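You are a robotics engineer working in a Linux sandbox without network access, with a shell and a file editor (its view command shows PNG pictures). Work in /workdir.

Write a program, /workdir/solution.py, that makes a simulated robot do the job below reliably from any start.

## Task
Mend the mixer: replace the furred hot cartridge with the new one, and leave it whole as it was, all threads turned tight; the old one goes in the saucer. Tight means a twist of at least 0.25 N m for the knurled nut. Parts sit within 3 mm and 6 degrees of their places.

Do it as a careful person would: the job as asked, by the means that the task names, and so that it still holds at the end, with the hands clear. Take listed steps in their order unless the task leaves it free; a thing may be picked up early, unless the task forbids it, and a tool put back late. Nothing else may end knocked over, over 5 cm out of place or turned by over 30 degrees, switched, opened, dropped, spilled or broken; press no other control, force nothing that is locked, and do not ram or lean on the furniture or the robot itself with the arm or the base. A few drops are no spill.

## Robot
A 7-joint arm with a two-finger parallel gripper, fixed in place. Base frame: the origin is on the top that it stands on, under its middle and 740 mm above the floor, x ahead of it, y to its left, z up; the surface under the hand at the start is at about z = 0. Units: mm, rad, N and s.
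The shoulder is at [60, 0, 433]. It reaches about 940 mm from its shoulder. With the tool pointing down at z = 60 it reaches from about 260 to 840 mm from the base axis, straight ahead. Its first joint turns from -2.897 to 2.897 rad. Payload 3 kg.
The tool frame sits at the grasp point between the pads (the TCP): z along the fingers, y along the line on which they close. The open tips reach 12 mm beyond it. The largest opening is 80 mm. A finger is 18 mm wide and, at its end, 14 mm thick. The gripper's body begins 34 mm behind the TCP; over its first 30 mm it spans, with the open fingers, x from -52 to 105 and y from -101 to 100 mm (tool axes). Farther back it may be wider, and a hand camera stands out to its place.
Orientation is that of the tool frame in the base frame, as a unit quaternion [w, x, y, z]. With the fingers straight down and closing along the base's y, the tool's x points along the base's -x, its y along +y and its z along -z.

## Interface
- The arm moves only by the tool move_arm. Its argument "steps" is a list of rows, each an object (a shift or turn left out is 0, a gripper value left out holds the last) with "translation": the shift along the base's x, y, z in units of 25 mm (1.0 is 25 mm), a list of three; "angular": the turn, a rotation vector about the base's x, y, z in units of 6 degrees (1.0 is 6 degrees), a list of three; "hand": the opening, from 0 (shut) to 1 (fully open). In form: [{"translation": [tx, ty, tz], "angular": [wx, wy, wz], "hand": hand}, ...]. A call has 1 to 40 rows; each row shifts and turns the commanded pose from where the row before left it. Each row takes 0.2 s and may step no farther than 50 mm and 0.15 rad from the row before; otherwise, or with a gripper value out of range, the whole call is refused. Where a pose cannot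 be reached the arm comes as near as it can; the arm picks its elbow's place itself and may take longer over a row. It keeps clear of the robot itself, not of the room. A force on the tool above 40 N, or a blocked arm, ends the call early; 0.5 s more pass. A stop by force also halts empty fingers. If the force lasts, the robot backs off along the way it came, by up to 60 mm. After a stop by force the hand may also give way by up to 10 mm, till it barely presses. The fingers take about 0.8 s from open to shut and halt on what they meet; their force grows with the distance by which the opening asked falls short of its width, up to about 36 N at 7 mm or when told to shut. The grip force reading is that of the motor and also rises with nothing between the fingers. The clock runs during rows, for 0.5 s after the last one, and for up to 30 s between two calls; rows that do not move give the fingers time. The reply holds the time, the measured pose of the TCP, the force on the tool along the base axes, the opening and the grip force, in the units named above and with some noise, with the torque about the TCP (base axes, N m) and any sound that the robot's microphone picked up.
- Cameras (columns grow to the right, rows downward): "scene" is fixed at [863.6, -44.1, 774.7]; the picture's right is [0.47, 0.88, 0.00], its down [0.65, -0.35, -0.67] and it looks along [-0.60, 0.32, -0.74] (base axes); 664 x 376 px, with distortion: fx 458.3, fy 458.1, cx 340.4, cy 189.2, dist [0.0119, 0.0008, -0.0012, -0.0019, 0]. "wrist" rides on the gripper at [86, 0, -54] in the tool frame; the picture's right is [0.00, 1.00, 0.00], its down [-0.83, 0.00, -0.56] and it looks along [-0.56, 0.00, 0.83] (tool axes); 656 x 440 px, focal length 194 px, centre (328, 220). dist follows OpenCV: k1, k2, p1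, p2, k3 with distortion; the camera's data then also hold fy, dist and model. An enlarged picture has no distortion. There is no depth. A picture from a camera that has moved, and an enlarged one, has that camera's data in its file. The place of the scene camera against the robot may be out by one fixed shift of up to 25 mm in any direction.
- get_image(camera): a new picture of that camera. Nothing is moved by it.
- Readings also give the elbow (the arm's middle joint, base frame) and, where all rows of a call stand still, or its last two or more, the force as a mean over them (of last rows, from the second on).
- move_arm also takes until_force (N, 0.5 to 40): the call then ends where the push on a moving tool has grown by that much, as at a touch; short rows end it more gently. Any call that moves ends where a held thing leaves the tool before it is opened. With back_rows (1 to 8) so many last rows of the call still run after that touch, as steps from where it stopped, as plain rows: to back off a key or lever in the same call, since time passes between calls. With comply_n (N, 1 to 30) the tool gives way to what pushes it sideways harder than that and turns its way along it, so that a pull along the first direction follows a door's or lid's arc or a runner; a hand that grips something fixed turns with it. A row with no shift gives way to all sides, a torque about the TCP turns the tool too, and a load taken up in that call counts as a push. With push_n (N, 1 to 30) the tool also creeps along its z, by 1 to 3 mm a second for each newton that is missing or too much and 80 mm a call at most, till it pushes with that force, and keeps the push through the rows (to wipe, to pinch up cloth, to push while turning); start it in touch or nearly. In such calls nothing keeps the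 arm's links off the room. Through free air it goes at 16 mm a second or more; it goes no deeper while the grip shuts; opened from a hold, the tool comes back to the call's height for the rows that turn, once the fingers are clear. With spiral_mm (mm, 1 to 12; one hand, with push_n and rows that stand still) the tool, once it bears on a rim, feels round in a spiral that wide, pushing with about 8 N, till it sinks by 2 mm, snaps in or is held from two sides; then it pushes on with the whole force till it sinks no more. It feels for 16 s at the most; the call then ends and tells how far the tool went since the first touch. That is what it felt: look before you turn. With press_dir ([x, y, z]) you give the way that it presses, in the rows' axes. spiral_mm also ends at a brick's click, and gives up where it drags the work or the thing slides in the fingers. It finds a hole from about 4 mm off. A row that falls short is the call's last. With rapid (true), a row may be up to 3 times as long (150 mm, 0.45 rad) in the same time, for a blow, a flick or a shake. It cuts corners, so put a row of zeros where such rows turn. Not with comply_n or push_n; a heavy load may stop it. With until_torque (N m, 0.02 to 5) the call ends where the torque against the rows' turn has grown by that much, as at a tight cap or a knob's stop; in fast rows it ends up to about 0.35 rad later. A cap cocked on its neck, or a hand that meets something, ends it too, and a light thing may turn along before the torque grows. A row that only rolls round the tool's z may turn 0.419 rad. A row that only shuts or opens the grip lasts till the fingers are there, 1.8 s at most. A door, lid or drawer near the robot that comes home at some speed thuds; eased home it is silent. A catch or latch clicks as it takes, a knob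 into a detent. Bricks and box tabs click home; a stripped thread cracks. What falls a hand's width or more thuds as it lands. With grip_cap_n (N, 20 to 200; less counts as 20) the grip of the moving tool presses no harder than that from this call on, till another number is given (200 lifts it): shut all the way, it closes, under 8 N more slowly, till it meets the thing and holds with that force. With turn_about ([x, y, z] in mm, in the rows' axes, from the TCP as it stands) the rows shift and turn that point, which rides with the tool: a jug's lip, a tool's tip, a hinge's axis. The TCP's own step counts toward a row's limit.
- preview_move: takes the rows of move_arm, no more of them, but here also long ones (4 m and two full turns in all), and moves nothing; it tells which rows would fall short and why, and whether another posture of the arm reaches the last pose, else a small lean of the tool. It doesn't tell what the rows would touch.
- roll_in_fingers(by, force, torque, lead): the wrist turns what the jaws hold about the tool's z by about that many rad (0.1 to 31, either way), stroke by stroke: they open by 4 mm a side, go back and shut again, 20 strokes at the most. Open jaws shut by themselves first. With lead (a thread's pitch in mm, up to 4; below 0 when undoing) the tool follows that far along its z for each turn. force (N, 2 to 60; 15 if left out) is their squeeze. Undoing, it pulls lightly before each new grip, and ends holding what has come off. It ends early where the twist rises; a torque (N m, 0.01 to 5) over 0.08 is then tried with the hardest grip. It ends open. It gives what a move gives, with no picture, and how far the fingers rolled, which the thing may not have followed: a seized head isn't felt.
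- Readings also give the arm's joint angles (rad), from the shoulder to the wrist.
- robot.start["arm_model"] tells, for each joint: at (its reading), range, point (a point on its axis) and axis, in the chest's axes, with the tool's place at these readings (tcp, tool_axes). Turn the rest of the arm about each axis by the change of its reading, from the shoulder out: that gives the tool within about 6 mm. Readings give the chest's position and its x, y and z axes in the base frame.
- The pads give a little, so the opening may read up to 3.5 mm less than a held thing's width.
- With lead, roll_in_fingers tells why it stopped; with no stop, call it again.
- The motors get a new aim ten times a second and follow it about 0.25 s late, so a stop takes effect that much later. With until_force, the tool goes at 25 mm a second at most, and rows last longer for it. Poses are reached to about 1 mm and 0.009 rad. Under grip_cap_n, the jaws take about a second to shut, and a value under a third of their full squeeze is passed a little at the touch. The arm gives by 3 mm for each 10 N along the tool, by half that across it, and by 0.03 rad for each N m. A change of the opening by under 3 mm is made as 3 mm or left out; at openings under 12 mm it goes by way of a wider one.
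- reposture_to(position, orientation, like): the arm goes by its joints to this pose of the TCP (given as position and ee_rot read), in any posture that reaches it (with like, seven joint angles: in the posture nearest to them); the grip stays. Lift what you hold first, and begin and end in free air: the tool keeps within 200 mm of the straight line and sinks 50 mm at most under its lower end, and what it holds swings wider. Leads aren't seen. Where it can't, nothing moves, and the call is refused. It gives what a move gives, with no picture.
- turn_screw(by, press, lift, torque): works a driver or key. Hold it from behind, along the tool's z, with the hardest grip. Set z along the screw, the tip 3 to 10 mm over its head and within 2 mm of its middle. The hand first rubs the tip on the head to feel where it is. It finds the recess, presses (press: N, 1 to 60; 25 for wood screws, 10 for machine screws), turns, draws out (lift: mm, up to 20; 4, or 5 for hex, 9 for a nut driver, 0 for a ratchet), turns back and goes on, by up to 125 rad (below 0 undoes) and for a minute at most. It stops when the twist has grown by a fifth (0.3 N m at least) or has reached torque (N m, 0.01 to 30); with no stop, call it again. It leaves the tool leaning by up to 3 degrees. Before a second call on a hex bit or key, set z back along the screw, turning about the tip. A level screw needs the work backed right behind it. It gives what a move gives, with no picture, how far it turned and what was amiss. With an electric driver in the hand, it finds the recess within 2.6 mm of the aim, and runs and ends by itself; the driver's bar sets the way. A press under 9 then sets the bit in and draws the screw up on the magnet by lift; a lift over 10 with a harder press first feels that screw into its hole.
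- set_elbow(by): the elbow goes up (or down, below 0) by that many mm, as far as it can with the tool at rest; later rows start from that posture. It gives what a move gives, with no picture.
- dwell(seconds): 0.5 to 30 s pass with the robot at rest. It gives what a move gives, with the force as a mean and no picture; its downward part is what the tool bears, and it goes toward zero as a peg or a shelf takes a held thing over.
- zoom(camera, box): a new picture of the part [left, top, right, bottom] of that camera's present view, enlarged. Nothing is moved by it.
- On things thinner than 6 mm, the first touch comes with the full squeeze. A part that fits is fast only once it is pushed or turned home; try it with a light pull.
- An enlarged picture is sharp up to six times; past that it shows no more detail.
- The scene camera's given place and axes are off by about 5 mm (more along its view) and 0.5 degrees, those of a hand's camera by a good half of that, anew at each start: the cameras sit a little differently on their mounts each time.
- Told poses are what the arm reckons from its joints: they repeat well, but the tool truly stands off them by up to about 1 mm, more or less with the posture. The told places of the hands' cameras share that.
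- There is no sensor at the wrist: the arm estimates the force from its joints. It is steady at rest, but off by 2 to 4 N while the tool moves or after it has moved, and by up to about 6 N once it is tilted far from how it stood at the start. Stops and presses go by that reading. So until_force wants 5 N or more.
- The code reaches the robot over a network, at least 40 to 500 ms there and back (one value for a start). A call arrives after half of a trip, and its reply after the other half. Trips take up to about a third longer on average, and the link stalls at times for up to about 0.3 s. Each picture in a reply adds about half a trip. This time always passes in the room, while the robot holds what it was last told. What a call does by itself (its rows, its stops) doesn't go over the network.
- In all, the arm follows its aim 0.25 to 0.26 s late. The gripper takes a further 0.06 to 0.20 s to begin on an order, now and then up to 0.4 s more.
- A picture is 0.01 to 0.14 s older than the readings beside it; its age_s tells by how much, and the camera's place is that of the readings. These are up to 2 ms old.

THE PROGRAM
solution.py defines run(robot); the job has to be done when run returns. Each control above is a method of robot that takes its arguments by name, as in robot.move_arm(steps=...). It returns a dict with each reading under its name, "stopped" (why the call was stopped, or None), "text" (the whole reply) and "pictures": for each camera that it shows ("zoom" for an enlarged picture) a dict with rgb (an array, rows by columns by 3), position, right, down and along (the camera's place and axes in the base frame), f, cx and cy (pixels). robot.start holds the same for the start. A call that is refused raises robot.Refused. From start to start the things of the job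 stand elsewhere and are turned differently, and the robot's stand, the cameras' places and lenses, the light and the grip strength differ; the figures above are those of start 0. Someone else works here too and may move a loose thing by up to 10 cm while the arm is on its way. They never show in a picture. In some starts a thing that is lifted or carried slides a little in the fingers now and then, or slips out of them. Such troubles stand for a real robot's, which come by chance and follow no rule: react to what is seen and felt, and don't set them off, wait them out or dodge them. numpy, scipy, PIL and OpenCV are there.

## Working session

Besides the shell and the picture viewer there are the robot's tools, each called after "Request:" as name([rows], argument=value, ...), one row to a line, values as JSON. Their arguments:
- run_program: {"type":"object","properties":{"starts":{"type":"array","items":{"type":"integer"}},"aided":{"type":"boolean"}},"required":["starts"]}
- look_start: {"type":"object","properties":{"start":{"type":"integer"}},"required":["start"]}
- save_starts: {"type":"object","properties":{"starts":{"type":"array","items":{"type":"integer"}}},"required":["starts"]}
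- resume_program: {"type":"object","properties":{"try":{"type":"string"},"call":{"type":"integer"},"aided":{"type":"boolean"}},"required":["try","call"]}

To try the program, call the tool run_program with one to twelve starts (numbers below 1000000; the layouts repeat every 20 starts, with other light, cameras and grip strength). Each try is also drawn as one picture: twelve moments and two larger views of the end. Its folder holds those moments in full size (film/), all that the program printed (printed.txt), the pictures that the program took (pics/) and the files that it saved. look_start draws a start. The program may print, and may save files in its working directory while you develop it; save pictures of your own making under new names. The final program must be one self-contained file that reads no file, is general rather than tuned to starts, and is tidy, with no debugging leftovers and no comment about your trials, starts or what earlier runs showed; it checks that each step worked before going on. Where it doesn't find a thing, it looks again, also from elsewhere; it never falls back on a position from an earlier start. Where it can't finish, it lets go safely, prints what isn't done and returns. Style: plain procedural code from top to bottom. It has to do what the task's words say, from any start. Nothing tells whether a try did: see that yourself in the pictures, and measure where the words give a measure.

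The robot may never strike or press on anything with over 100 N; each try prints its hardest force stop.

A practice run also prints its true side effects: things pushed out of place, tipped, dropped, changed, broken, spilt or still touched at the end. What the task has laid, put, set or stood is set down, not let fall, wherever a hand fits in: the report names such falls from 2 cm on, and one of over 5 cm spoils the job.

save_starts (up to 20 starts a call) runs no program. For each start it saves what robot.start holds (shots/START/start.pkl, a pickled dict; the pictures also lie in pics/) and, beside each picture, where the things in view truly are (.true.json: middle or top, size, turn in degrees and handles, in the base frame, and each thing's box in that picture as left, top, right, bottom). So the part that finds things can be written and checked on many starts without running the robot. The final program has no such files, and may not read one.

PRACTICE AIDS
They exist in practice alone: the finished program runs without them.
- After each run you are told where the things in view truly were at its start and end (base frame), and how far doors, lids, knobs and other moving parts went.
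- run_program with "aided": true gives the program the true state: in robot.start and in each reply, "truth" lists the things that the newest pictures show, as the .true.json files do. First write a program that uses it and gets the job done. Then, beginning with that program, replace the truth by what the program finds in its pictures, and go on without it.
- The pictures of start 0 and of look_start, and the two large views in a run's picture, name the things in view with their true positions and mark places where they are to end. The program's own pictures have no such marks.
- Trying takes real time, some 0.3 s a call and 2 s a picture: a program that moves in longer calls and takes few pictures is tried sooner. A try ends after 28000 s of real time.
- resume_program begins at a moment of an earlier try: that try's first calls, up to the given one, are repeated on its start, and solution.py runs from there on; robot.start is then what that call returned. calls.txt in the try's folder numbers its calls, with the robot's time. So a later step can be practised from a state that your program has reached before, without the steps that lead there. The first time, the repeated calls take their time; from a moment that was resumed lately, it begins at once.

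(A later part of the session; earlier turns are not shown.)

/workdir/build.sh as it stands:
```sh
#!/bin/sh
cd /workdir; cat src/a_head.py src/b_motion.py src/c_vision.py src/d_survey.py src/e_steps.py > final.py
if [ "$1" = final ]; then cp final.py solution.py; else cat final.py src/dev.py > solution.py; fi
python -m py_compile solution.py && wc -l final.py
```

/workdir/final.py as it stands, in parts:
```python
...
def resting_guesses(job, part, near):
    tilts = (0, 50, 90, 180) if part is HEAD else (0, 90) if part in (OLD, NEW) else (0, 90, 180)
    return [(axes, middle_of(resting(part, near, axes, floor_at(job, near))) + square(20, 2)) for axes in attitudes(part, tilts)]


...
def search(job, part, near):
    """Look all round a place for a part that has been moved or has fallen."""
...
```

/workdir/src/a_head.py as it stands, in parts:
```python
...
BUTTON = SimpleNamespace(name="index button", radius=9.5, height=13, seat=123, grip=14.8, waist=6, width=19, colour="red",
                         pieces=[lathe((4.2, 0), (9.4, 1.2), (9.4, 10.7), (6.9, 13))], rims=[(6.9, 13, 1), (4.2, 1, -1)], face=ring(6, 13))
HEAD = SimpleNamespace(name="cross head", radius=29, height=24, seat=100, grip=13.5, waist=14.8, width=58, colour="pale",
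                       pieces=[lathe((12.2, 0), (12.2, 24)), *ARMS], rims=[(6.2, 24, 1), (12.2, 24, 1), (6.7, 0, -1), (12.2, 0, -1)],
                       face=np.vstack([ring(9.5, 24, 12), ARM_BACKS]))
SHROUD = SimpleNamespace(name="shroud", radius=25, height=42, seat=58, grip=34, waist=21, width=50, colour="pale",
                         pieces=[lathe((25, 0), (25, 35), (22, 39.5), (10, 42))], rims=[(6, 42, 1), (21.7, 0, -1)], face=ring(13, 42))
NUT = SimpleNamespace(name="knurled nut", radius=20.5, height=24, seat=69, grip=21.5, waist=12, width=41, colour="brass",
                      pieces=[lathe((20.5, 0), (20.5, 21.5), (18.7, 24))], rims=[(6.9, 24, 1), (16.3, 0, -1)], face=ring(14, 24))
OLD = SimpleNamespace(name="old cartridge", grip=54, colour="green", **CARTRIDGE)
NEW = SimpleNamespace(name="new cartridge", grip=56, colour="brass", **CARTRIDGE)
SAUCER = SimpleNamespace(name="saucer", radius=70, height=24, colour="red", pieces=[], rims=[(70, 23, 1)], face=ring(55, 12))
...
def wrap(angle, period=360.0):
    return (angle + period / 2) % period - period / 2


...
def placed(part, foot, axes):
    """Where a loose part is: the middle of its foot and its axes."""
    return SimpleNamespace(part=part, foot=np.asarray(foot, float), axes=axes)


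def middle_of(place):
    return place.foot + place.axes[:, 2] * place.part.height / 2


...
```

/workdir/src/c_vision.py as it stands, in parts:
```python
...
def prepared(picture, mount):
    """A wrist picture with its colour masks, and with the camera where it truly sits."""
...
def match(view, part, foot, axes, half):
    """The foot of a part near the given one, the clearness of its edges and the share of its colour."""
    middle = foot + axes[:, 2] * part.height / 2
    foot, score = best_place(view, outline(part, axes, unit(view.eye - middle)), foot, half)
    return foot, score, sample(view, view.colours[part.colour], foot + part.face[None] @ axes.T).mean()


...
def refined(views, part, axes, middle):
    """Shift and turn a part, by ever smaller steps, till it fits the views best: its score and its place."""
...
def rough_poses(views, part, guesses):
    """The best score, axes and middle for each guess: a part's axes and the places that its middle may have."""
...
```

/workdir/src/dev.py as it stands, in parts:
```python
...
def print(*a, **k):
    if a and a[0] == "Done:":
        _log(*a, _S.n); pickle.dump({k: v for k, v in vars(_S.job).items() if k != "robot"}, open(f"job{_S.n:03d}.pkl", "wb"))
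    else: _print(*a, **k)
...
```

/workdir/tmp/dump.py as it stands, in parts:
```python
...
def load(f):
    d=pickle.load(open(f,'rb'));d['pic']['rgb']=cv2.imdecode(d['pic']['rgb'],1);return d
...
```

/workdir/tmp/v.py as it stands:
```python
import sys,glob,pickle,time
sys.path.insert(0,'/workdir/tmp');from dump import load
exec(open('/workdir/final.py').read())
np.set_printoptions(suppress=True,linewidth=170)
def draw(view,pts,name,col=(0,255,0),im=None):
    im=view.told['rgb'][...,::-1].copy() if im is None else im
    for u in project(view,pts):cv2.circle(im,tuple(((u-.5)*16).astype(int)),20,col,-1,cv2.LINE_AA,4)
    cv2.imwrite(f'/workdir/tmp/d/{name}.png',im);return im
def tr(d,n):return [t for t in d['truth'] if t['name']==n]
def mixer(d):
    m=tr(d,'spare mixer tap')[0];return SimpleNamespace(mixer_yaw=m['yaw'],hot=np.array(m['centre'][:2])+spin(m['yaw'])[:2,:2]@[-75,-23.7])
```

View /workdir/tmp/m.png

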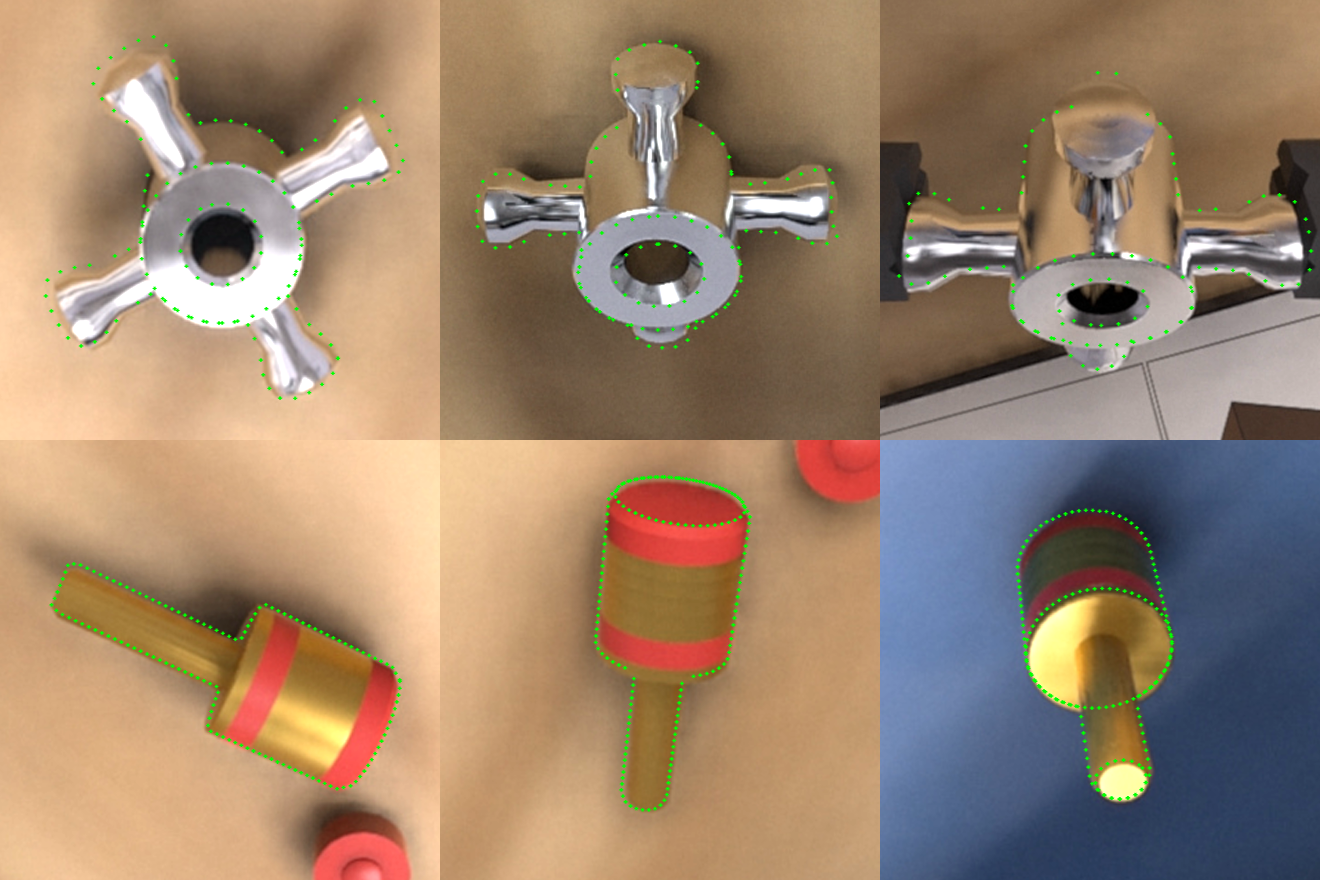

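```bash
cd /workdir && nproc && sed -i 's/^ARM = .*/ARM = [lathe((3.4, 12), (3.6, 20)), lathe((3.6, 20), (5.4, 25), (5.4, 28.5))]/' src/a_head.py && ./build.sh && cat > tmp/t12.py <<'E'
import os;os.environ['OPENBLAS_NUM_THREADS']='1'
exec(open('/workdir/tmp/v.py').read())
cv2.setNumThreads(1)
from multiprocessing import Pool
import re
P={p.name:p for p in (BUTTON,HEAD,SHROUD,NUT,OLD,NEW)}
N={"index button":"hot index button","cross head":"cross head","shroud":"chrome shroud","knurled nut":"knurled nut","old cartridge":"furred hot cartridge","new cartridge":"new cartridge"}
def cases(run):
    fs=sorted(glob.glob(f'/workdir/runs/{run}/d*_inspect.pkl'));L=[l for l in open(f'/workdir/runs/{run}/log.txt') if ' pose ' in l];k=len(fs)//len(L)
    for i,l in enumerate(L):
        part=[n for n in P if n in l][0];mid=np.array(re.search(r'mid \[([^\]]*)\]',l)[1].split(),float)
        yield fs[k*i:k*i+k],part,mid
def one(c):
    fs,name,mid,asname=c;part=P[asname];ds=[load(f) for f in fs];views=[prepared(d['pic'],d['mount']) for d in ds]
    ts=[t for d in ds for t in tr(d,N[name])];t=min(ts,key=lambda t:np.linalg.norm(t['centre']-mid)) if ts else None
    if t and np.linalg.norm(t['centre']-mid)>15:t=None
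    job=SimpleNamespace(hot=ds[0]['hot'],mixer_yaw=ds[0]['yaw'],places={'saucer':placed(SAUCER,[2000,0,0],np.eye(3))},tray=np.full((401,401),1.0*(t is not None and t['foot_top_z'][0]>3)))
    t0=time.time();fits=sorted(rough_poses(views,part,resting_guesses(job,part,mid+[3.3,-2.7,0])),key=lambda f:-f[0]);lead=[]
    for _,axes,m in fits:
        if len(lead)<4 and all(axes[:,2]@o[:,2]<.9 for o,_ in lead):lead.append((axes,m))
    r=sorted([refined(views,part,a,m) for a,m in lead],key=lambda f:-f[0]);b=r[0][1]
    alt=[f for f in r if f[1].axes[:,2]@b.axes[:,2]<.8]
    tl=lambda p:np.degrees(np.arccos(np.clip(p.axes[2,2],-1,1)))
    return f"{fs[0][-24:-12]} {name[-6:]:6} as {asname[-6:]:6} {r[0][0]:.2f} tilt {tl(b):3.0f} dir {np.degrees(np.arctan2(b.axes[1,2],b.axes[0,2])):4.0f} | alt "+" ".join(f"{f[0]:.2f}/{tl(f[1]):.0f}" for f in alt[:2])+(f" | true {t['tilt']} {wrap(t['yaw']+90):.0f} err {np.round(middle_of(b)-t['centre'],1)}" if t else " | none")+f" {time.time()-t0:.0f}s"
if __name__=='__main__':
    C=[(*c,c[1]) for run in sys.argv[2:] for c in cases(run) if re.search(sys.argv[1],c[1])]
    if sys.argv[1]=='x':
        sw={"shroud":"cross head","cross head":"shroud","knurled nut":"new cartridge","new cartridge":"knurled nut"}
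        C=[(*c,sw[c[1]]) for run in sys.argv[2:] for c in cases(run) if c[1] in sw]
    with Pool() as p:
        for l in p.imap(one,C):print(l)
E
python tmp/t12.py . 031_start29; python tmp/t12.py x 031_start29
```

```text
2
1285 final.pyTraceback (most recent call last):
  File "/workdir/tmp/t12.py", line 26, in <module>
    C=[(*c,c[1]) for run in sys.argv[2:] for c in cases(run) if re.search(sys.argv[1],c[1])]
                                                  ~~~~~^^^^^
  File "/workdir/tmp/t12.py", line 11, in cases
    part=[n for n in P if n in l][0];mid=np.array(re.search(r'mid \[([^\]]*)\]',l)[1].split(),float)
         ~~~~~~~~~~~~~~~~~~~~~~~~^^^
IndexError: list index out of range
Traceback (most recent call last):
  File "/workdir/tmp/t12.py", line 26, in <module>
    C=[(*c,c[1]) for run in sys.argv[2:] for c in cases(run) if re.search(sys.argv[1],c[1])]
                                                  ~~~~~^^^^^
  File "/workdir/tmp/t12.py", line 11, in cases
    part=[n for n in P if n in l][0];mid=np.array(re.search(r'mid \[([^\]]*)\]',l)[1].split(),float)
         ~~~~~~~~~~~~~~~~~~~~~~~~^^^
IndexError: list index out of range
```

```bash
cd /workdir && sed -i "s/if ' pose ' in l\]/if re.match(r'\\\\d+ pose ',l)]/" tmp/t12.py; python tmp/t12.py . 031_start29; python tmp/t12.py x 031_start29
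```

```text
start29/d006 ed nut as ed nut 0.93 tilt   0 dir   90 | alt 0.61/176 0.48/88 | true 0 112 err [ 0.9 -0.5  0.6] 5s
start29/d036 ed nut as ed nut 0.85 tilt  90 dir   -7 | alt 0.75/92 0.75/92 | true 90 -8 err [-0.1  0.   0.3] 5s
start29/d066 ed nut as ed nut 0.80 tilt 179 dir  -56 | alt 0.69/1 0.54/86 | true 180 13 err [ 0.9  0.1 -0.5] 4s
start29/d096 ed nut as ed nut 0.82 tilt  91 dir  176 | alt 0.76/91 0.76/91 | true 90 175 err [ 0.6 -0.6  0.8] 4s
start29/d126 ed nut as ed nut 0.92 tilt   0 dir    0 | alt 0.60/178 0.48/94 | true 0 134 err [0.4 0.1 0.7] 4s
start29/d138 shroud as shroud 0.73 tilt   0 dir    0 | alt 0.60/177 0.49/91 | true 0 102 err [ 0.5 -0.4  0. ] 4s
start29/d168 shroud as shroud 0.67 tilt  87 dir  -41 | alt 0.59/94 0.47/88 | true 90 -42 err [ 0.8 -0.3  1.3] 5s
start29/d188 shroud as shroud 0.54 tilt  79 dir -126 | alt 0.50/86 0.50/90 | none 5s
start29/d197 shroud as shroud 0.66 tilt  88 dir  -41 | alt 0.59/90 0.50/83 | true 90 -42 err [ 0.9 -0.2  1.5] 5s
start29/d217 shroud as shroud 0.53 tilt  86 dir   49 | alt 0.52/86 0.51/5 | none 4s
start29/d226 shroud as shroud 0.67 tilt  91 dir  -42 | alt 0.58/94 0.47/89 | true 90 -42 err [ 0.9 -0.2 -0.3] 4s
start29/d256 shroud as shroud 0.70 tilt   1 dir  -34 | alt 0.58/177 0.45/94 | true 0 118 err [ 0.4 -0.5  0. ] 5s
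start29/d268 s head as s head 0.71 tilt   4 dir  -62 | alt 0.65/178 0.44/38 | true 0 143 err [0.4 0.6 2.2] 27s
start29/d288 s head as s head 0.73 tilt   1 dir -124 | alt 0.67/178 0.44/44 | true 0 143 err [0.8 0.2 2.3] 27s
start29/d318 s head as s head 0.70 tilt   1 dir  -35 | alt 0.60/179 0.37/45 | true 0 55 err [ 0.8 -0.5  0.5] 29s
start29/d352 s head as s head 0.71 tilt   2 dir  -84 | alt 0.59/174 0.42/39 | true 0 5 err [0.6 0.1 0.5] 27s
start29/d364 button as button 0.83 tilt   2 dir   79 | alt 0.64/87 0.62/90 | true 0 141 err [ 0.3 -0.9  1.8] 3s
start29/d384 button as button 0.84 tilt   1 dir  160 | alt 0.69/179 0.63/91 | true 0 141 err [ 0.4 -0.7  2.7] 3s
start29/d406 button as button 0.84 tilt   1 dir  180 | alt 0.63/91 0.62/89 | true 0 138 err [ 0.  -0.6  2.3] 3s
start29/d435 button as button 0.83 tilt  87 dir   96 | alt 0.73/97 0.56/9 | true 90 -86 err [0.4 0.5 0. ] 3s
start29/d465 button as button 0.86 tilt  90 dir  180 | alt 0.72/78 0.62/14 | true 90 0 err [-0.1 -0.3  0.3] 3s
start29/d495 button as button 0.83 tilt 178 dir -149 | alt 0.69/6 0.65/74 | true 180 -115 err [0.6 0.2 0.1] 4s
start29/d507 tridge as tridge 0.88 tilt   0 dir    0 | alt 0.45/99 0.34/99 | true 0 95 err [0.5 0.2 0.7] 7s
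start29/d543 tridge as tridge 0.87 tilt  89 dir   19 | alt 0.48/9 0.39/92 | true 90 -162 err [0.6 0.7 0.8] 7s
start29/d579 tridge as tridge 0.88 tilt   0 dir    0 | alt 0.33/97 0.32/103 | true 0 51 err [0.7 0.2 0.9] 7s
start29/d006 ed nut as tridge 0.44 tilt   5 dir   40 | alt 0.40/83 0.38/87 | true 0 112 err [-4.2 -4.9 16.9] 8s
start29/d036 ed nut as tridge 0.46 tilt  11 dir  -70 | alt 0.44/110 0.39/86 | true 90 -8 err [  0.2 -10.8   9.1] 8s
start29/d066 ed nut as tridge 0.49 tilt  13 dir  -54 | alt 0.43/96 0.43/95 | true 180 13 err [ 1.1 -7.2 20.9] 7s
start29/d096 ed nut as tridge 0.45 tilt  16 dir  -90 | alt 0.42/98 0.39/94 | true 90 175 err [  4.8 -11.4  11.3] 9s
start29/d126 ed nut as tridge 0.41 tilt   5 dir  -59 | alt 0.38/90 0.37/86 | true 0 134 err [-0.5  6.8 16. ] 6s
start29/d138 shroud as s head 0.40 tilt  93 dir    5 | alt 0.40/50 0.39/10 | true 0 102 err [-6.5  2.4 11.3] 25s
start29/d168 shroud as s head 0.45 tilt  97 dir -132 | alt 0.43/86 0.39/84 | true 90 -42 err [ 1.3 13.4 -0.8] 24s
start29/d188 shroud as s head 0.50 tilt 100 dir -130 | alt 0.45/61 0.45/81 | none 26s
start29/d197 shroud as s head 0.45 tilt  94 dir -131 | alt 0.41/83 0.41/85 | true 90 -42 err [-0.8 15.3 -2. ] 24s
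start29/d217 shroud as s head 0.47 tilt  79 dir   66 | alt 0.46/93 0.44/97 | none 24s
start29/d226 shroud as s head 0.44 tilt  97 dir -133 | alt 0.41/83 0.40/94 | true 90 -42 err [ 1.3 13.2  0.1] 25s
start29/d256 shroud as s head 0.42 tilt  91 dir    2 | alt 0.40/88 0.39/52 | true 0 118 err [-4.7 -6.3  9.3] 24s
start29/d268 s head as shroud 0.35 tilt   7 dir  -40 | alt 0.32/85 0.32/90 | true 0 143 err [-1.7 -1.5  4.3] 4s
start29/d288 s head as shroud 0.37 tilt   9 dir  129 | alt 0.34/89 0.32/93 | true 0 143 err [-0.2 -1.   4.7] 5s
start29/d318 s head as shroud 0.31 tilt  89 dir  126 | alt 0.30/94 0.29/2 | true 0 55 err [ 7.6 -5.6  9.6] 5s
start29/d352 s head as shroud 0.33 tilt  86 dir -131 | alt 0.32/86 0.31/96 | true 0 5 err [8.2 5.  4.1] 5s
start29/d507 tridge as ed nut 0.39 tilt  88 dir  -92 | alt 0.38/86 | true 0 95 err [ 9.   2.5 -9.4] 4s
start29/d543 tridge as ed nut 0.48 tilt  86 dir  102 | alt 0.45/93 0.37/90 | true 90 -162 err [-9.8 -5.  -0.2] 4s
start29/d579 tridge as ed nut 0.39 tilt  90 dir  -45 | alt 0.39/90 0.37/86 | true 0 51 err [  5.8   6.  -13.8] 4s
```

```bash
cd /workdir && sed -n '140,147p;208,216p;285,292p' runs/031_start29/log.txt | cut -c1-260; grep -n "set_right" runs/031_start29/log.txt | grep -i "stopped\|reach\|heard" | cut -c1-220; grep "raise_elbow" -B1 runs/031_start29/log.txt | cut -c1-150 | head -30; grep -n "#31[0-9]\|#30[5-9]" runs/031_start29/log.txt | cut -c1-200
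```

```text
766 grips shroud [408.8 -80.8  25.4] yaw -43 up -0.0 true [393.0, -67.0, 25.0] yaw -132.0 tilt 90 50 [(-43, [21.0, -19.0], [351.0, -28.0, 133.0], [58.0, 24.0]), (-43, [21.0, -19.0], [351.0, -28.0, 133.0], [58.0, 24.0]), (-43, [21.0, -19.0], [351.0, -28.0, 133.
    #176 777 take_askew move p[350.9, -28.4, 133.4] o71.4 F[0.2, -0.4, -0.7] Tz-0.02 q[-0.0, 0.2, 0.1, 3.0, 0.8, -0.0, 0.1] 
    #178 781 take_askew move p[350.7, -28.3, 133.2] o71.4 F[-1.1, 0.5, -0.6] Tz0.02 q[1.7, 0.9, -0.9, 2.8, 2.4, 0.3, -0.7] 
    #179 784 take_askew move p[364.8, -40.6, 96.2] o71.4 F[-2.0, 1.7, -1.6] Tz-0.1 q[1.6, 1.1, -0.8, 2.7, 2.5, 0.4, -0.7] ['stopped in row 6: the arm was blocked (forearm on something outside); ']
    #180 786 take_askew move p[351.0, -27.5, 132.2] o71.4 F[-1.5, 0.9, -1.9] Tz-0.02 q[1.7, 0.9, -0.9, 2.8, 2.4, 0.3, -0.7] 
    #181 788 take_askew move p[351.4, -28.4, 132.2] o71.4 F[-1.4, -0.5, -1.0] Tz0.06 q[1.4, 0.6, -1.0, 2.8, 1.5, 0.5, -0.4] 
    #182 791 raise_elbow set_ p[351.1, -28.0, 132.2] o71.4 F[-1.5, -0.2, -1.3] Tz-0.06 q[-0.0, 0.2, 0.1, 3.0, 0.4, -0.0, 0.3] ['out of reach, approached as far as the arm can: row 1']
791 RIGHTED shroud [393. -67.  25.]
1054 pose 0.65 mid [317.8 346.1  14.7] axis [-0.02 -0.04  1.  ] cross head [318.  346.6   2.7] yaw 53 up 1.0 true [317.0, 346.0, 12.0] yaw 53.0 tilt 0
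1054 SEARCH cross head [318.  346.6   2.7] yaw 53 up 1.0 true [317.0, 346.0, 12.0] yaw 53.0 tilt 0
1054 grips cross head [317.6 345.6  26.7] yaw -127 up -1.0 true [317.0, 346.0, 12.0] yaw 53.0 tilt 0 9 [(143, [-21.0, 19.0], [340.0, 326.0, 73.0], [62.0, 29.0]), (53, [16.0, 23.0], [301.0, 322.0, 73.0], [64.0, 30.0]), (53, [8.0, 12.0], [309.0, 334.0, 78.0], [6
    #276 1092 take_askew move p[340.1, 326.3, 72.6] o80.1 F[-0.1, 1.1, 1.1] Tz-0.07 q[0.5, 0.6, 0.2, 2.5, -0.9, 0.2, -0.9] 
    #278 1093 take_askew move p[340.2, 327.2, 73.3] o80.1 F[-0.4, 0.3, 0.8] Tz0.03 q[-0.3, 0.9, 0.8, 2.4, -0.7, 0.3, -1.5] 
    #279 1094 take_askew move p[339.0, 328.4, 70.3] o80.1 F[0.4, 0.5, 1.7] Tz0.01 q[-0.3, 0.9, 0.7, 2.4, -0.7, 0.3, -1.5] ['stopped in row 2: the arm was blocked; the commanded pose is now the m']
    #280 1096 take_askew move p[339.4, 326.4, 72.5] o80.1 F[-0.3, 0.1, 0.9] Tz-0.01 q[-0.3, 0.9, 0.8, 2.4, -0.6, 0.3, -1.5] 
    #281 1097 take_askew move p[340.0, 326.7, 73.1] o80.1 F[-0.3, 0.1, 1.6] Tz0.01 q[0.5, 0.6, 0.2, 2.5, -0.9, 0.2, -1.0] 
    #282 1098 raise_elbow set_ p[339.3, 326.8, 72.6] o80.1 F[-0.3, 0.2, 2.2] Tz-0.06 q[0.6, 0.6, 0.1, 2.5, -0.6, 0.1, -1.2] ['out of reach, approached as far as the arm can: row 1']
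1416 SEARCH index button [407.3 301.3  13. ] yaw -0 up -1.0 true [407.0, 302.0, 7.0] yaw 51.0 tilt 0
1416 grips index button [407.2 301.3   0. ] yaw -180 up 1.0 true [407.0, 302.0, 7.0] yaw 51.0 tilt 0 33 [(60, [-0.0, 0.0], [407.0, 301.0, 62.0], [0.0, 17.0]), (75, [-0.0, 0.0], [408.0, 301.0, 62.0], [0.0, 17.0]), (-15, [-0.0, -0.0], [407.0, 302.0, 242.0], [0.0
    #372 1429 take_askew move p[407.5, 301.3, 63.0] o40.9 F[-1.5, -0.2, -0.8] Tz-0.06 q[0.3, 0.7, 0.3, 2.4, -0.9, 0.2, 0.3] 
    #374 1430 take_askew move p[407.4, 301.2, 62.6] o40.9 F[-1.1, 0.2, -0.8] Tz0.07 q[0.3, 0.7, 0.3, 2.4, -0.9, 0.2, 0.3] 
    #375 1432 take_askew move p[407.0, 302.9, 54.1] o40.9 F[-0.6, 0.9, 0.2] Tz0.23 q[0.3, 0.7, 0.3, 2.3, -0.9, 0.2, 0.3] ['stopped in row 2: the arm was blocked (hand on something outside); the']
    #376 1433 take_askew move p[407.0, 301.1, 62.7] o40.9 F[-1.3, 1.4, -0.2] Tz-0.14 q[0.3, 0.7, 0.3, 2.4, -0.9, 0.2, 0.3] 
    #377 1434 take_askew move p[406.5, 301.6, 62.5] o40.9 F[-1.1, 1.0, -0.2] Tz-0.04 q[0.3, 0.7, 0.3, 2.4, -0.9, 0.2, 0.3] 
    #378 1435 raise_elbow set_ p[406.7, 301.3, 62.5] o40.9 F[-1.5, 1.2, -0.1] Tz-0.13 q[0.4, 0.6, 0.2, 2.4, -0.7, 0.2, 0.2] ['out of reach, approached as far as the arm can: row 1']
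69:    #85 556 set_right move p[570.7, -43.9, 25.1] o39.2 F[0.9, -1.0, 3.2] Tz-0.23 q[0.1, 1.3, -0.2, 1.1, 0.2, 1.8, -0.1] ['stopped in row 11: the force on the tool changed by as much as was ask']
94:    #115 622 set_right move p[585.2, -13.5, 22.6] o39.2 F[1.5, -0.7, 3.7] Tz-0.2 q[0.1, 1.3, -0.2, 1.1, 0.1, 1.7, -0.1] ['stopped in row 11: the force on the tool changed by as much as was ask']
126:    #157 732 set_right move p[390.6, -73.4, 25.9] o49.3 F[0.2, -2.2, 3.6] Tz0.05 q[-0.3, 0.9, -0.1, 2.0, 0.4, 1.3, 0.0] ['stopped in row 11: the force on the tool changed by as much as was ask']
189:    #245 970 set_right move p[631.0, 151.5, 24.2] o47.9 F[1.5, -1.8, 3.0] Tz-0.09 q[-0.0, 1.3, 0.1, 1.2, 0.6, 1.5, 0.5] ['stopped in row 11: the force on the tool changed by as much as was ask']
236:    #307 1206 set_right move p[391.0, -73.2, 31.4] o57.4 F[0.5, 0.2, 4.1] Tz-0.04 q[-0.8, 0.9, 0.4, 2.1, -0.0, 1.2, 0.4] ['stopped in row 11: the force on the tool changed by as much as was ask']
259:    #335 1307 set_right move p[437.3, 301.1, 64.4] o57.0 F[-0.5, -0.7, -0.9] Tz0.07 q[0.2, 0.7, 0.3, 2.3, -0.9, 0.3, 0.4] ['stopped in row 34: the arm was blocked; the commanded pose is now the ']
265:    #341 1322 set_right move p[691.8, 46.5, 18.4] o57.0 F[-0.9, 1.0, -0.3] Tz-0.18 q[-0.2, 1.0, 0.3, 1.7, -0.5, 0.5, 0.3] ['stopped in row 11: the force on the tool changed by as much as was ask']
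328:    #424 1551 set_right move p[597.6, 187.0, 107.4] o0.0 F[-0.8, 0.3, -0.9] Tz0.09 q[0.5, 0.7, -0.1, 2.1, 0.2, 0.4, -2.1] ['heard: thud', 'stopped in row 17: the held thing left the tool; the commanded pose is']
353:    #454 1623 set_right move p[375.9, 317.1, 16.8] o18.2 F[0.3, 0.6, 1.5] Tz0.03 q[0.7, 0.8, 0.1, 2.2, -0.1, 0.5, 0.1] ['stopped in row 11: the force on the tool changed by as much as was ask']
410:    #526 1834 set_right move p[560.1, 332.0, 58.7] o8.0 F[0.6, -0.8, 1.2] Tz0.02 q[0.5, 1.0, -0.1, 1.5, 0.7, 1.2, 0.5] ['stopped in row 7: the force on the tool changed by as much as was aske']
441:    #562 1926 set_right move p[390.6, 316.6, 82.6] o8.0 F[0.7, -0.6, 0.5] Tz-0.12 q[-0.3, 1.0, 0.8, 2.1, -0.3, 0.8, -2.2] ['stopped in row 6: the force on the tool changed by as much as was aske']
447:    #568 1942 set_right move p[135.5, 332.2, 57.0] o8.0 F[1.8, 0.9, 1.1] Tz0.03 q[0.1, 1.0, 0.8, 2.4, -0.5, 0.7, -2.2] ['stopped in row 11: the force on the tool changed by as much as was ask']
    #20 394 take_askew move p[708.0, -13.3, 72.4] o39.9 F[0.5, 0.8, -1.1] Tz0.0 q[-0.2, 0.9, 0.2, 1.7, -0.2, 0.5, -2.0] 
    #21 395 raise_elbow set_ p[707.8, -13.3, 72.1] o39.9 F[0.6, 0.8, -0.8] Tz0.01 q[-0.2, 0.9, 0.2, 1.7, -0.2, 0.5, -2.0] ['out of reach, approached a
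--
    #50 463 take_askew move p[565.4, -39.7, 83.1] o39.5 F[-0.9, 0.8, -0.6] Tz-0.05 q[0.2, 0.6, -0.2, 2.3, 0.4, 0.3, -0.3] 
    #51 464 raise_elbow set_ p[565.4, -39.7, 83.1] o39.5 F[-0.9, 0.7, -0.7] Tz-0.05 q[0.2, 0.6, -0.2, 2.3, 0.4, 0.3, -0.3] ['out of reach, approached 
--
    #80 540 take_askew move p[618.4, -28.8, 71.8] o39.5 F[-1.1, 1.1, -0.8] Tz0.05 q[-0.5, 0.8, 0.4, 2.1, -0.7, 0.4, -2.2] 
    #81 541 raise_elbow set_ p[618.7, -29.1, 71.8] o39.5 F[-1.1, 1.2, -0.9] Tz0.14 q[-0.4, 0.8, 0.3, 2.1, -0.5, 0.4, -2.3] ['out of reach, approached 
--
    #110 611 take_askew move p[564.1, -43.1, 82.9] o39.2 F[-2.0, -0.2, 0.8] Tz0.11 q[0.1, 0.6, -0.1, 2.3, 0.3, 0.2, -0.2] 
    #111 612 raise_elbow set_ p[564.1, -43.1, 82.8] o39.2 F[-1.9, -0.3, 0.8] Tz0.1 q[0.1, 0.6, -0.1, 2.3, 0.3, 0.2, -0.2] ['out of reach, approached a
--
    #152 716 take_askew move p[701.9, 94.8, 102.7] o49.3 F[-1.8, 0.9, -0.5] Tz-0.1 q[-0.0, 0.8, 0.2, 1.8, -0.3, 0.6, -1.5] 
    #153 717 raise_elbow set_ p[701.6, 95.5, 102.6] o49.3 F[-1.9, 0.8, -0.4] Tz-0.08 q[-0.0, 0.8, 0.2, 1.8, -0.3, 0.6, -1.5] ['out of reach, approache
--
    #181 788 take_askew move p[351.4, -28.4, 132.2] o71.4 F[-1.4, -0.5, -1.0] Tz0.06 q[1.4, 0.6, -1.0, 2.8, 1.5, 0.5, -0.4] 
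    #182 791 raise_elbow set_ p[351.1, -28.0, 132.2] o71.4 F[-1.5, -0.2, -1.3] Tz-0.06 q[-0.0, 0.2, 0.1, 3.0, 0.4, -0.0, 0.3] ['out of reach, approach
--
    #210 868 take_askew move p[368.3, -45.1, 141.3] o71.4 F[0.7, 0.4, 0.0] Tz-0.19 q[-0.1, 0.2, -0.0, 3.0, 0.0, 0.0, 0.6] 
    #211 869 raise_elbow set_ p[368.2, -44.8, 141.1] o71.4 F[0.7, 0.8, 0.2] Tz-0.11 q[-0.1, 0.2, -0.0, 3.0, 0.0, 0.0, 0.6] ['out of reach, approached 
--
    #240 952 take_askew move p[421.1, -90.6, 93.5] o47.9 F[-2.2, -0.9, -0.5] Tz-0.2 q[-0.7, 0.5, 0.2, 2.6, -1.1, 0.1, -1.8] 
    #241 954 raise_elbow set_ p[420.6, -90.8, 93.7] o47.9 F[-1.3, -0.7, -0.3] Tz-0.09 q[-0.5, 0.5, 0.1, 2.7, -0.9, 0.1, -2.0] ['out of reach, approach
--
    #281 1097 take_askew move p[340.0, 326.7, 73.1] o80.1 F[-0.3, 0.1, 1.6] Tz0.01 q[0.5, 0.6, 0.2, 2.5, -0.9, 0.2, -1.0] 
    #282 1098 raise_elbow set_ p[339.3, 326.8, 72.6] o80.1 F[-0.3, 0.2, 2.2] Tz-0.06 q[0.6, 0.6, 0.1, 2.5, -0.6, 0.1, -1.2] ['out of reach, approached
--
    #302 1186 take_askew move p[300.8, 321.0, 71.8] o57.4 F[-0.8, 0.9, 0.8] Tz0.05 q[-0.4, 1.1, 1.0, 2.5, -1.7, 0.9, 1.0] 
    #303 1188 raise_elbow set_ p[300.0, 321.0, 71.9] o57.4 F[-0.3, -0.3, 0.3] Tz-0.13 q[0.6, 0.6, 0.1, 2.5, -0.9, 0.1, 0.7] ['out of reach, approached
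--
234:    #305 1201 set_right move p[391.2, -73.8, 74.0] o57.4 F[-1.6, -1.4, -0.8] Tz-0.06 q[-0.2, 0.5, -0.1, 2.8, -0.2, -0.1, 0.7] 
235:    #306 1203 set_right move p[390.5, -73.7, 58.7] o57.4 F[0.3, -0.6, 2.4] Tz0.04 q[-0.9, 0.9, 0.4, 2.1, -0.0, 1.2, 0.4] 
236:    #307 1206 set_right move p[391.0, -73.2, 31.4] o57.4 F[0.5, 0.2, 4.1] Tz-0.04 q[-0.8, 0.9, 0.4, 2.1, -0.0, 1.2, 0.4] ['stopped in row 11: the force on the tool changed by as much as was ask']
237:    #308 1207 set_right move p[391.0, -73.1, 31.4] o76.3 F[0.2, 0.4, 3.1] Tz-0.03 q[-0.8, 0.9, 0.4, 2.1, -0.0, 1.2, 0.4] 
238:    #309 1209 set_right dwel p[391.0, -73.1, 31.4] o76.3 F[0.3, 0.3, 3.1] Tz-0.03 q[-0.8, 0.9, 0.4, 2.1, -0.0, 1.2, 0.4] 
239:    #310 1212 set_right move p[418.6, -99.1, 56.0] o76.3 F[0.3, 0.1, 3.0] Tz-0.36 q[-0.8, 0.9, 0.4, 2.0, -0.0, 1.3, 0.4] 
240:    #311 1213 set_right move p[418.6, -99.1, 125.4] o76.3 F[-0.4, -1.1, 2.9] Tz-0.2 q[-0.9, 0.7, 0.4, 2.1, 0.0, 1.4, 0.4] 
241:    #312 1215 set_right move p[418.6, -99.1, 125.3] o76.3 F[-1.7, 0.4, 1.4] Tz-0.08 q[-0.5, 0.3, 0.1, 2.7, -0.4, 0.1, 0.8] 
243:    #314 1219 search move p[391.2, -72.8, 299.7] o80.1 F[-1.5, 1.4, -0.1] Tz-0.1 q[-0.7, -0.5, 0.5, 2.9, 0.4, 0.7, -0.3] 
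245:    #317 1244 inspect move p[376.2, -49.9, 151.7] o80.1 F[0.0, -0.4, -0.5] Tz-0.11 q[-1.2, 0.2, 0.8, 2.9, -1.0, 0.2, -1.9] 
```

```bash
cd /workdir && sed -n '455,462p;554,558p' runs/031_start29/calls.txt | cut -c1-400; ls runs/031_start29/film; cat tmp/kin.py
```

```text
455 1084.7 s preview_move
456 1091.5 s move_arm
457 1091.7 s preview_move
458 1093.3 s move_arm
459 1094.5 s move_arm
460 1095.5 s move_arm
461 1097.2 s move_arm
462 1098.5 s set_elbow
554 1430.2 s move_arm
555 1431.7 s move_arm
556 1432.8 s move_arm
557 1434.0 s move_arm
558 1435.3 s set_elbow
00_338s.png
01_404s.png
02_482s.png
03_565s.png
04_664s.png
05_781s.png
06_866s.png
07_1017s.png
08_1238s.png
09_1466s.png
10_1715s.png
11_1976s.png
import pickle,numpy as np
from scipy.spatial.transform import Rotation as R
from scipy.optimize import least_squares
m=pickle.load(open('/workdir/shots/0/start.pkl','rb'))['arm_model']
C=np.array([0,0,433.])
def fk(q):
    Rm=np.eye(3);t=np.zeros(3);pts=[];ax=[]
    for i in range(7):
        p=Rm@np.array(m['point'][i])+t;a=Rm@np.array(m['axis'][i]);a/=np.linalg.norm(a)
        pts.append(p+C);ax.append(a)
        Q=R.from_rotvec(a*(q[i]-m['at'][i])).as_matrix();Rm=Q@Rm;t=Q@(t-p)+p
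    return Rm@np.array(m['tcp'])+t+C,Rm@np.array(m['tool_axes']).T,np.array(pts),np.array(ax)
if __name__=='__main__':
  for z in (15,35,60,90,115,140,175,225,300,400,480):
    o=[]
    for r in range(200,340,2):
        f=lambda x:np.r_[fk([0,x[0],0,x[1],0,x[2],0])[0][[0,2]]-[60+r,z],100*fk([0,x[0],0,x[1],0,x[2],0])[1][0,2]]
        s=least_squares(f,[0,2.6,.9],bounds=([-1.72,.11,-.575],[1.72,3.036,3.12]))
        if s.cost<.01:print(z,'rmin',r,np.round(s.x,2),np.round(fk([0,s.x[0],0,s.x[1],0,s.x[2],0])[2][[3,5]]).tolist());break
```

```bash
cd /workdir && grep -c "blocked" runs/02[2-9]_*/log.txt | grep -v ":0"; grep -h "blocked" runs/02[89]_*/log.txt | cut -c1-200 | head; cat > tmp/t13.py <<'E'
import re,glob,sys,numpy as np
sys.path.insert(0,'/workdir/tmp');from kin import fk
rows=[]
for f in glob.glob('/workdir/runs/02[89]_start*/log.txt')+glob.glob('/workdir/runs/031_start*/log.txt'):
    for l in open(f):
        m=re.match(r'\s+#(\d+) \d+ (\w+) move p(\[.*?\]) .* q(\[.*?\])',l)
        if not m or m[2] in('unscrew','regrip_nut','tighten'):continue
        p=np.array(eval(m[3]));q=eval(m[4])
        if p[2]>130:continue
        t,R,pts,ax=fk(q)
        if R[2,2]>-.97:continue
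        az=np.degrees(np.arctan2(p[1],p[0]-60));d=t-pts[5];dev=(np.degrees(np.arctan2(d[1],d[0]))-az+180)%360-180
        rows.append((np.hypot(p[0]-60,p[1]),p[2],az,dev,'031' in f))
r=np.array(rows)
for lo in range(300,800,50):
  for zs in ((0,70),(70,130)):
    s=r[(r[:,0]>=lo)&(r[:,0]<lo+50)&(r[:,1]>=zs[0])&(r[:,1]<zs[1])]
    if len(s):print(lo,zs,len(s),np.percentile(s[:,3],(0,10,50,90,100)).round())
import matplotlib;matplotlib.use('Agg');import matplotlib.pyplot as plt
s=r[r[:,1]<70];plt.scatter(s[:,2],s[:,3],c=s[:,0]);plt.colorbar();plt.savefig('/workdir/tmp/m.png')
E
python tmp/t13.py; python - <<'E'
import sys;sys.path.insert(0,'/workdir/tmp');from kin import *
for q in ([0.3,0.7,0.3,2.3,-0.9,0.2,0.3],[0.2,0.7,0.3,2.3,-0.9,0.3,0.4],[-0.3,0.9,0.7,2.4,-0.7,0.3,-1.5]):
    t,Rm,p,a=fk(q);print(t.round(),p[[3,5,6]].round().tolist(),a[5].round(2))
E
```

```text
300 (0, 70) 17 [-39. -33.  16.  69. 101.]
300 (70, 130) 69 [-73. -48. -10.  14.  64.]
350 (0, 70) 77 [-69. -25.  18.  45.  56.]
350 (70, 130) 35 [-43. -38.   4.  43.  48.]
400 (0, 70) 93 [-26. -16.   8.  40.  51.]
400 (70, 130) 107 [-24. -19.   1.  17.  64.]
450 (0, 70) 98 [-48. -14.  16.  40.  54.]
450 (70, 130) 115 [-22.  -7.  13.  24.  37.]
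500 (0, 70) 65 [-34. -21.   0.  29.  35.]
500 (70, 130) 31 [-35. -18.  -9.  33.  36.]
550 (0, 70) 41 [-21. -15.  -3.  13.  31.]
550 (70, 130) 11 [-22. -10.  -5.  35.  35.]
600 (0, 70) 42 [-24. -23.  -1.  20.  21.]
600 (70, 130) 17 [-22. -21.   1.  12.  12.]
650 (0, 70) 14 [-18. -18. -11.  19.  20.]
650 (70, 130) 8 [-15. -14.  10.  18.  20.]
700 (0, 70) 7 [-13. -13.  -9.  -2.   4.]
700 (70, 130) 12 [-8. -8. -5.  5.  6.]
750 (0, 70) 13 [-4. -4.  4. 10. 11.]
750 (70, 130) 13 [-4. -4.  4.  6. 11.]
[410. 331.  63.] [[305.0, 101.0, 624.0], [394.0, 234.0, 265.0], [409.0, 326.0, 163.0]] [-0.99  0.15 -0.01]
[437. 275.  54.] [[314.0, 76.0, 624.0], [415.0, 200.0, 265.0], [437.0, 280.0, 154.0]] [-0.97  0.25 -0.01]
[375. 297.  61.] [[350.0, -34.0, 580.0], [386.0, 171.0, 247.0], [405.0, 270.0, 152.0]] [-0.75  0.52  0.4 ]Traceback (most recent call last):
  File "/workdir/tmp/t13.py", line 19, in <module>
    import matplotlib;matplotlib.use('Agg');import matplotlib.pyplot as plt
    ^^^^^^^^^^^^^^^^^
ModuleNotFoundError: No module named 'matplotlib'
```

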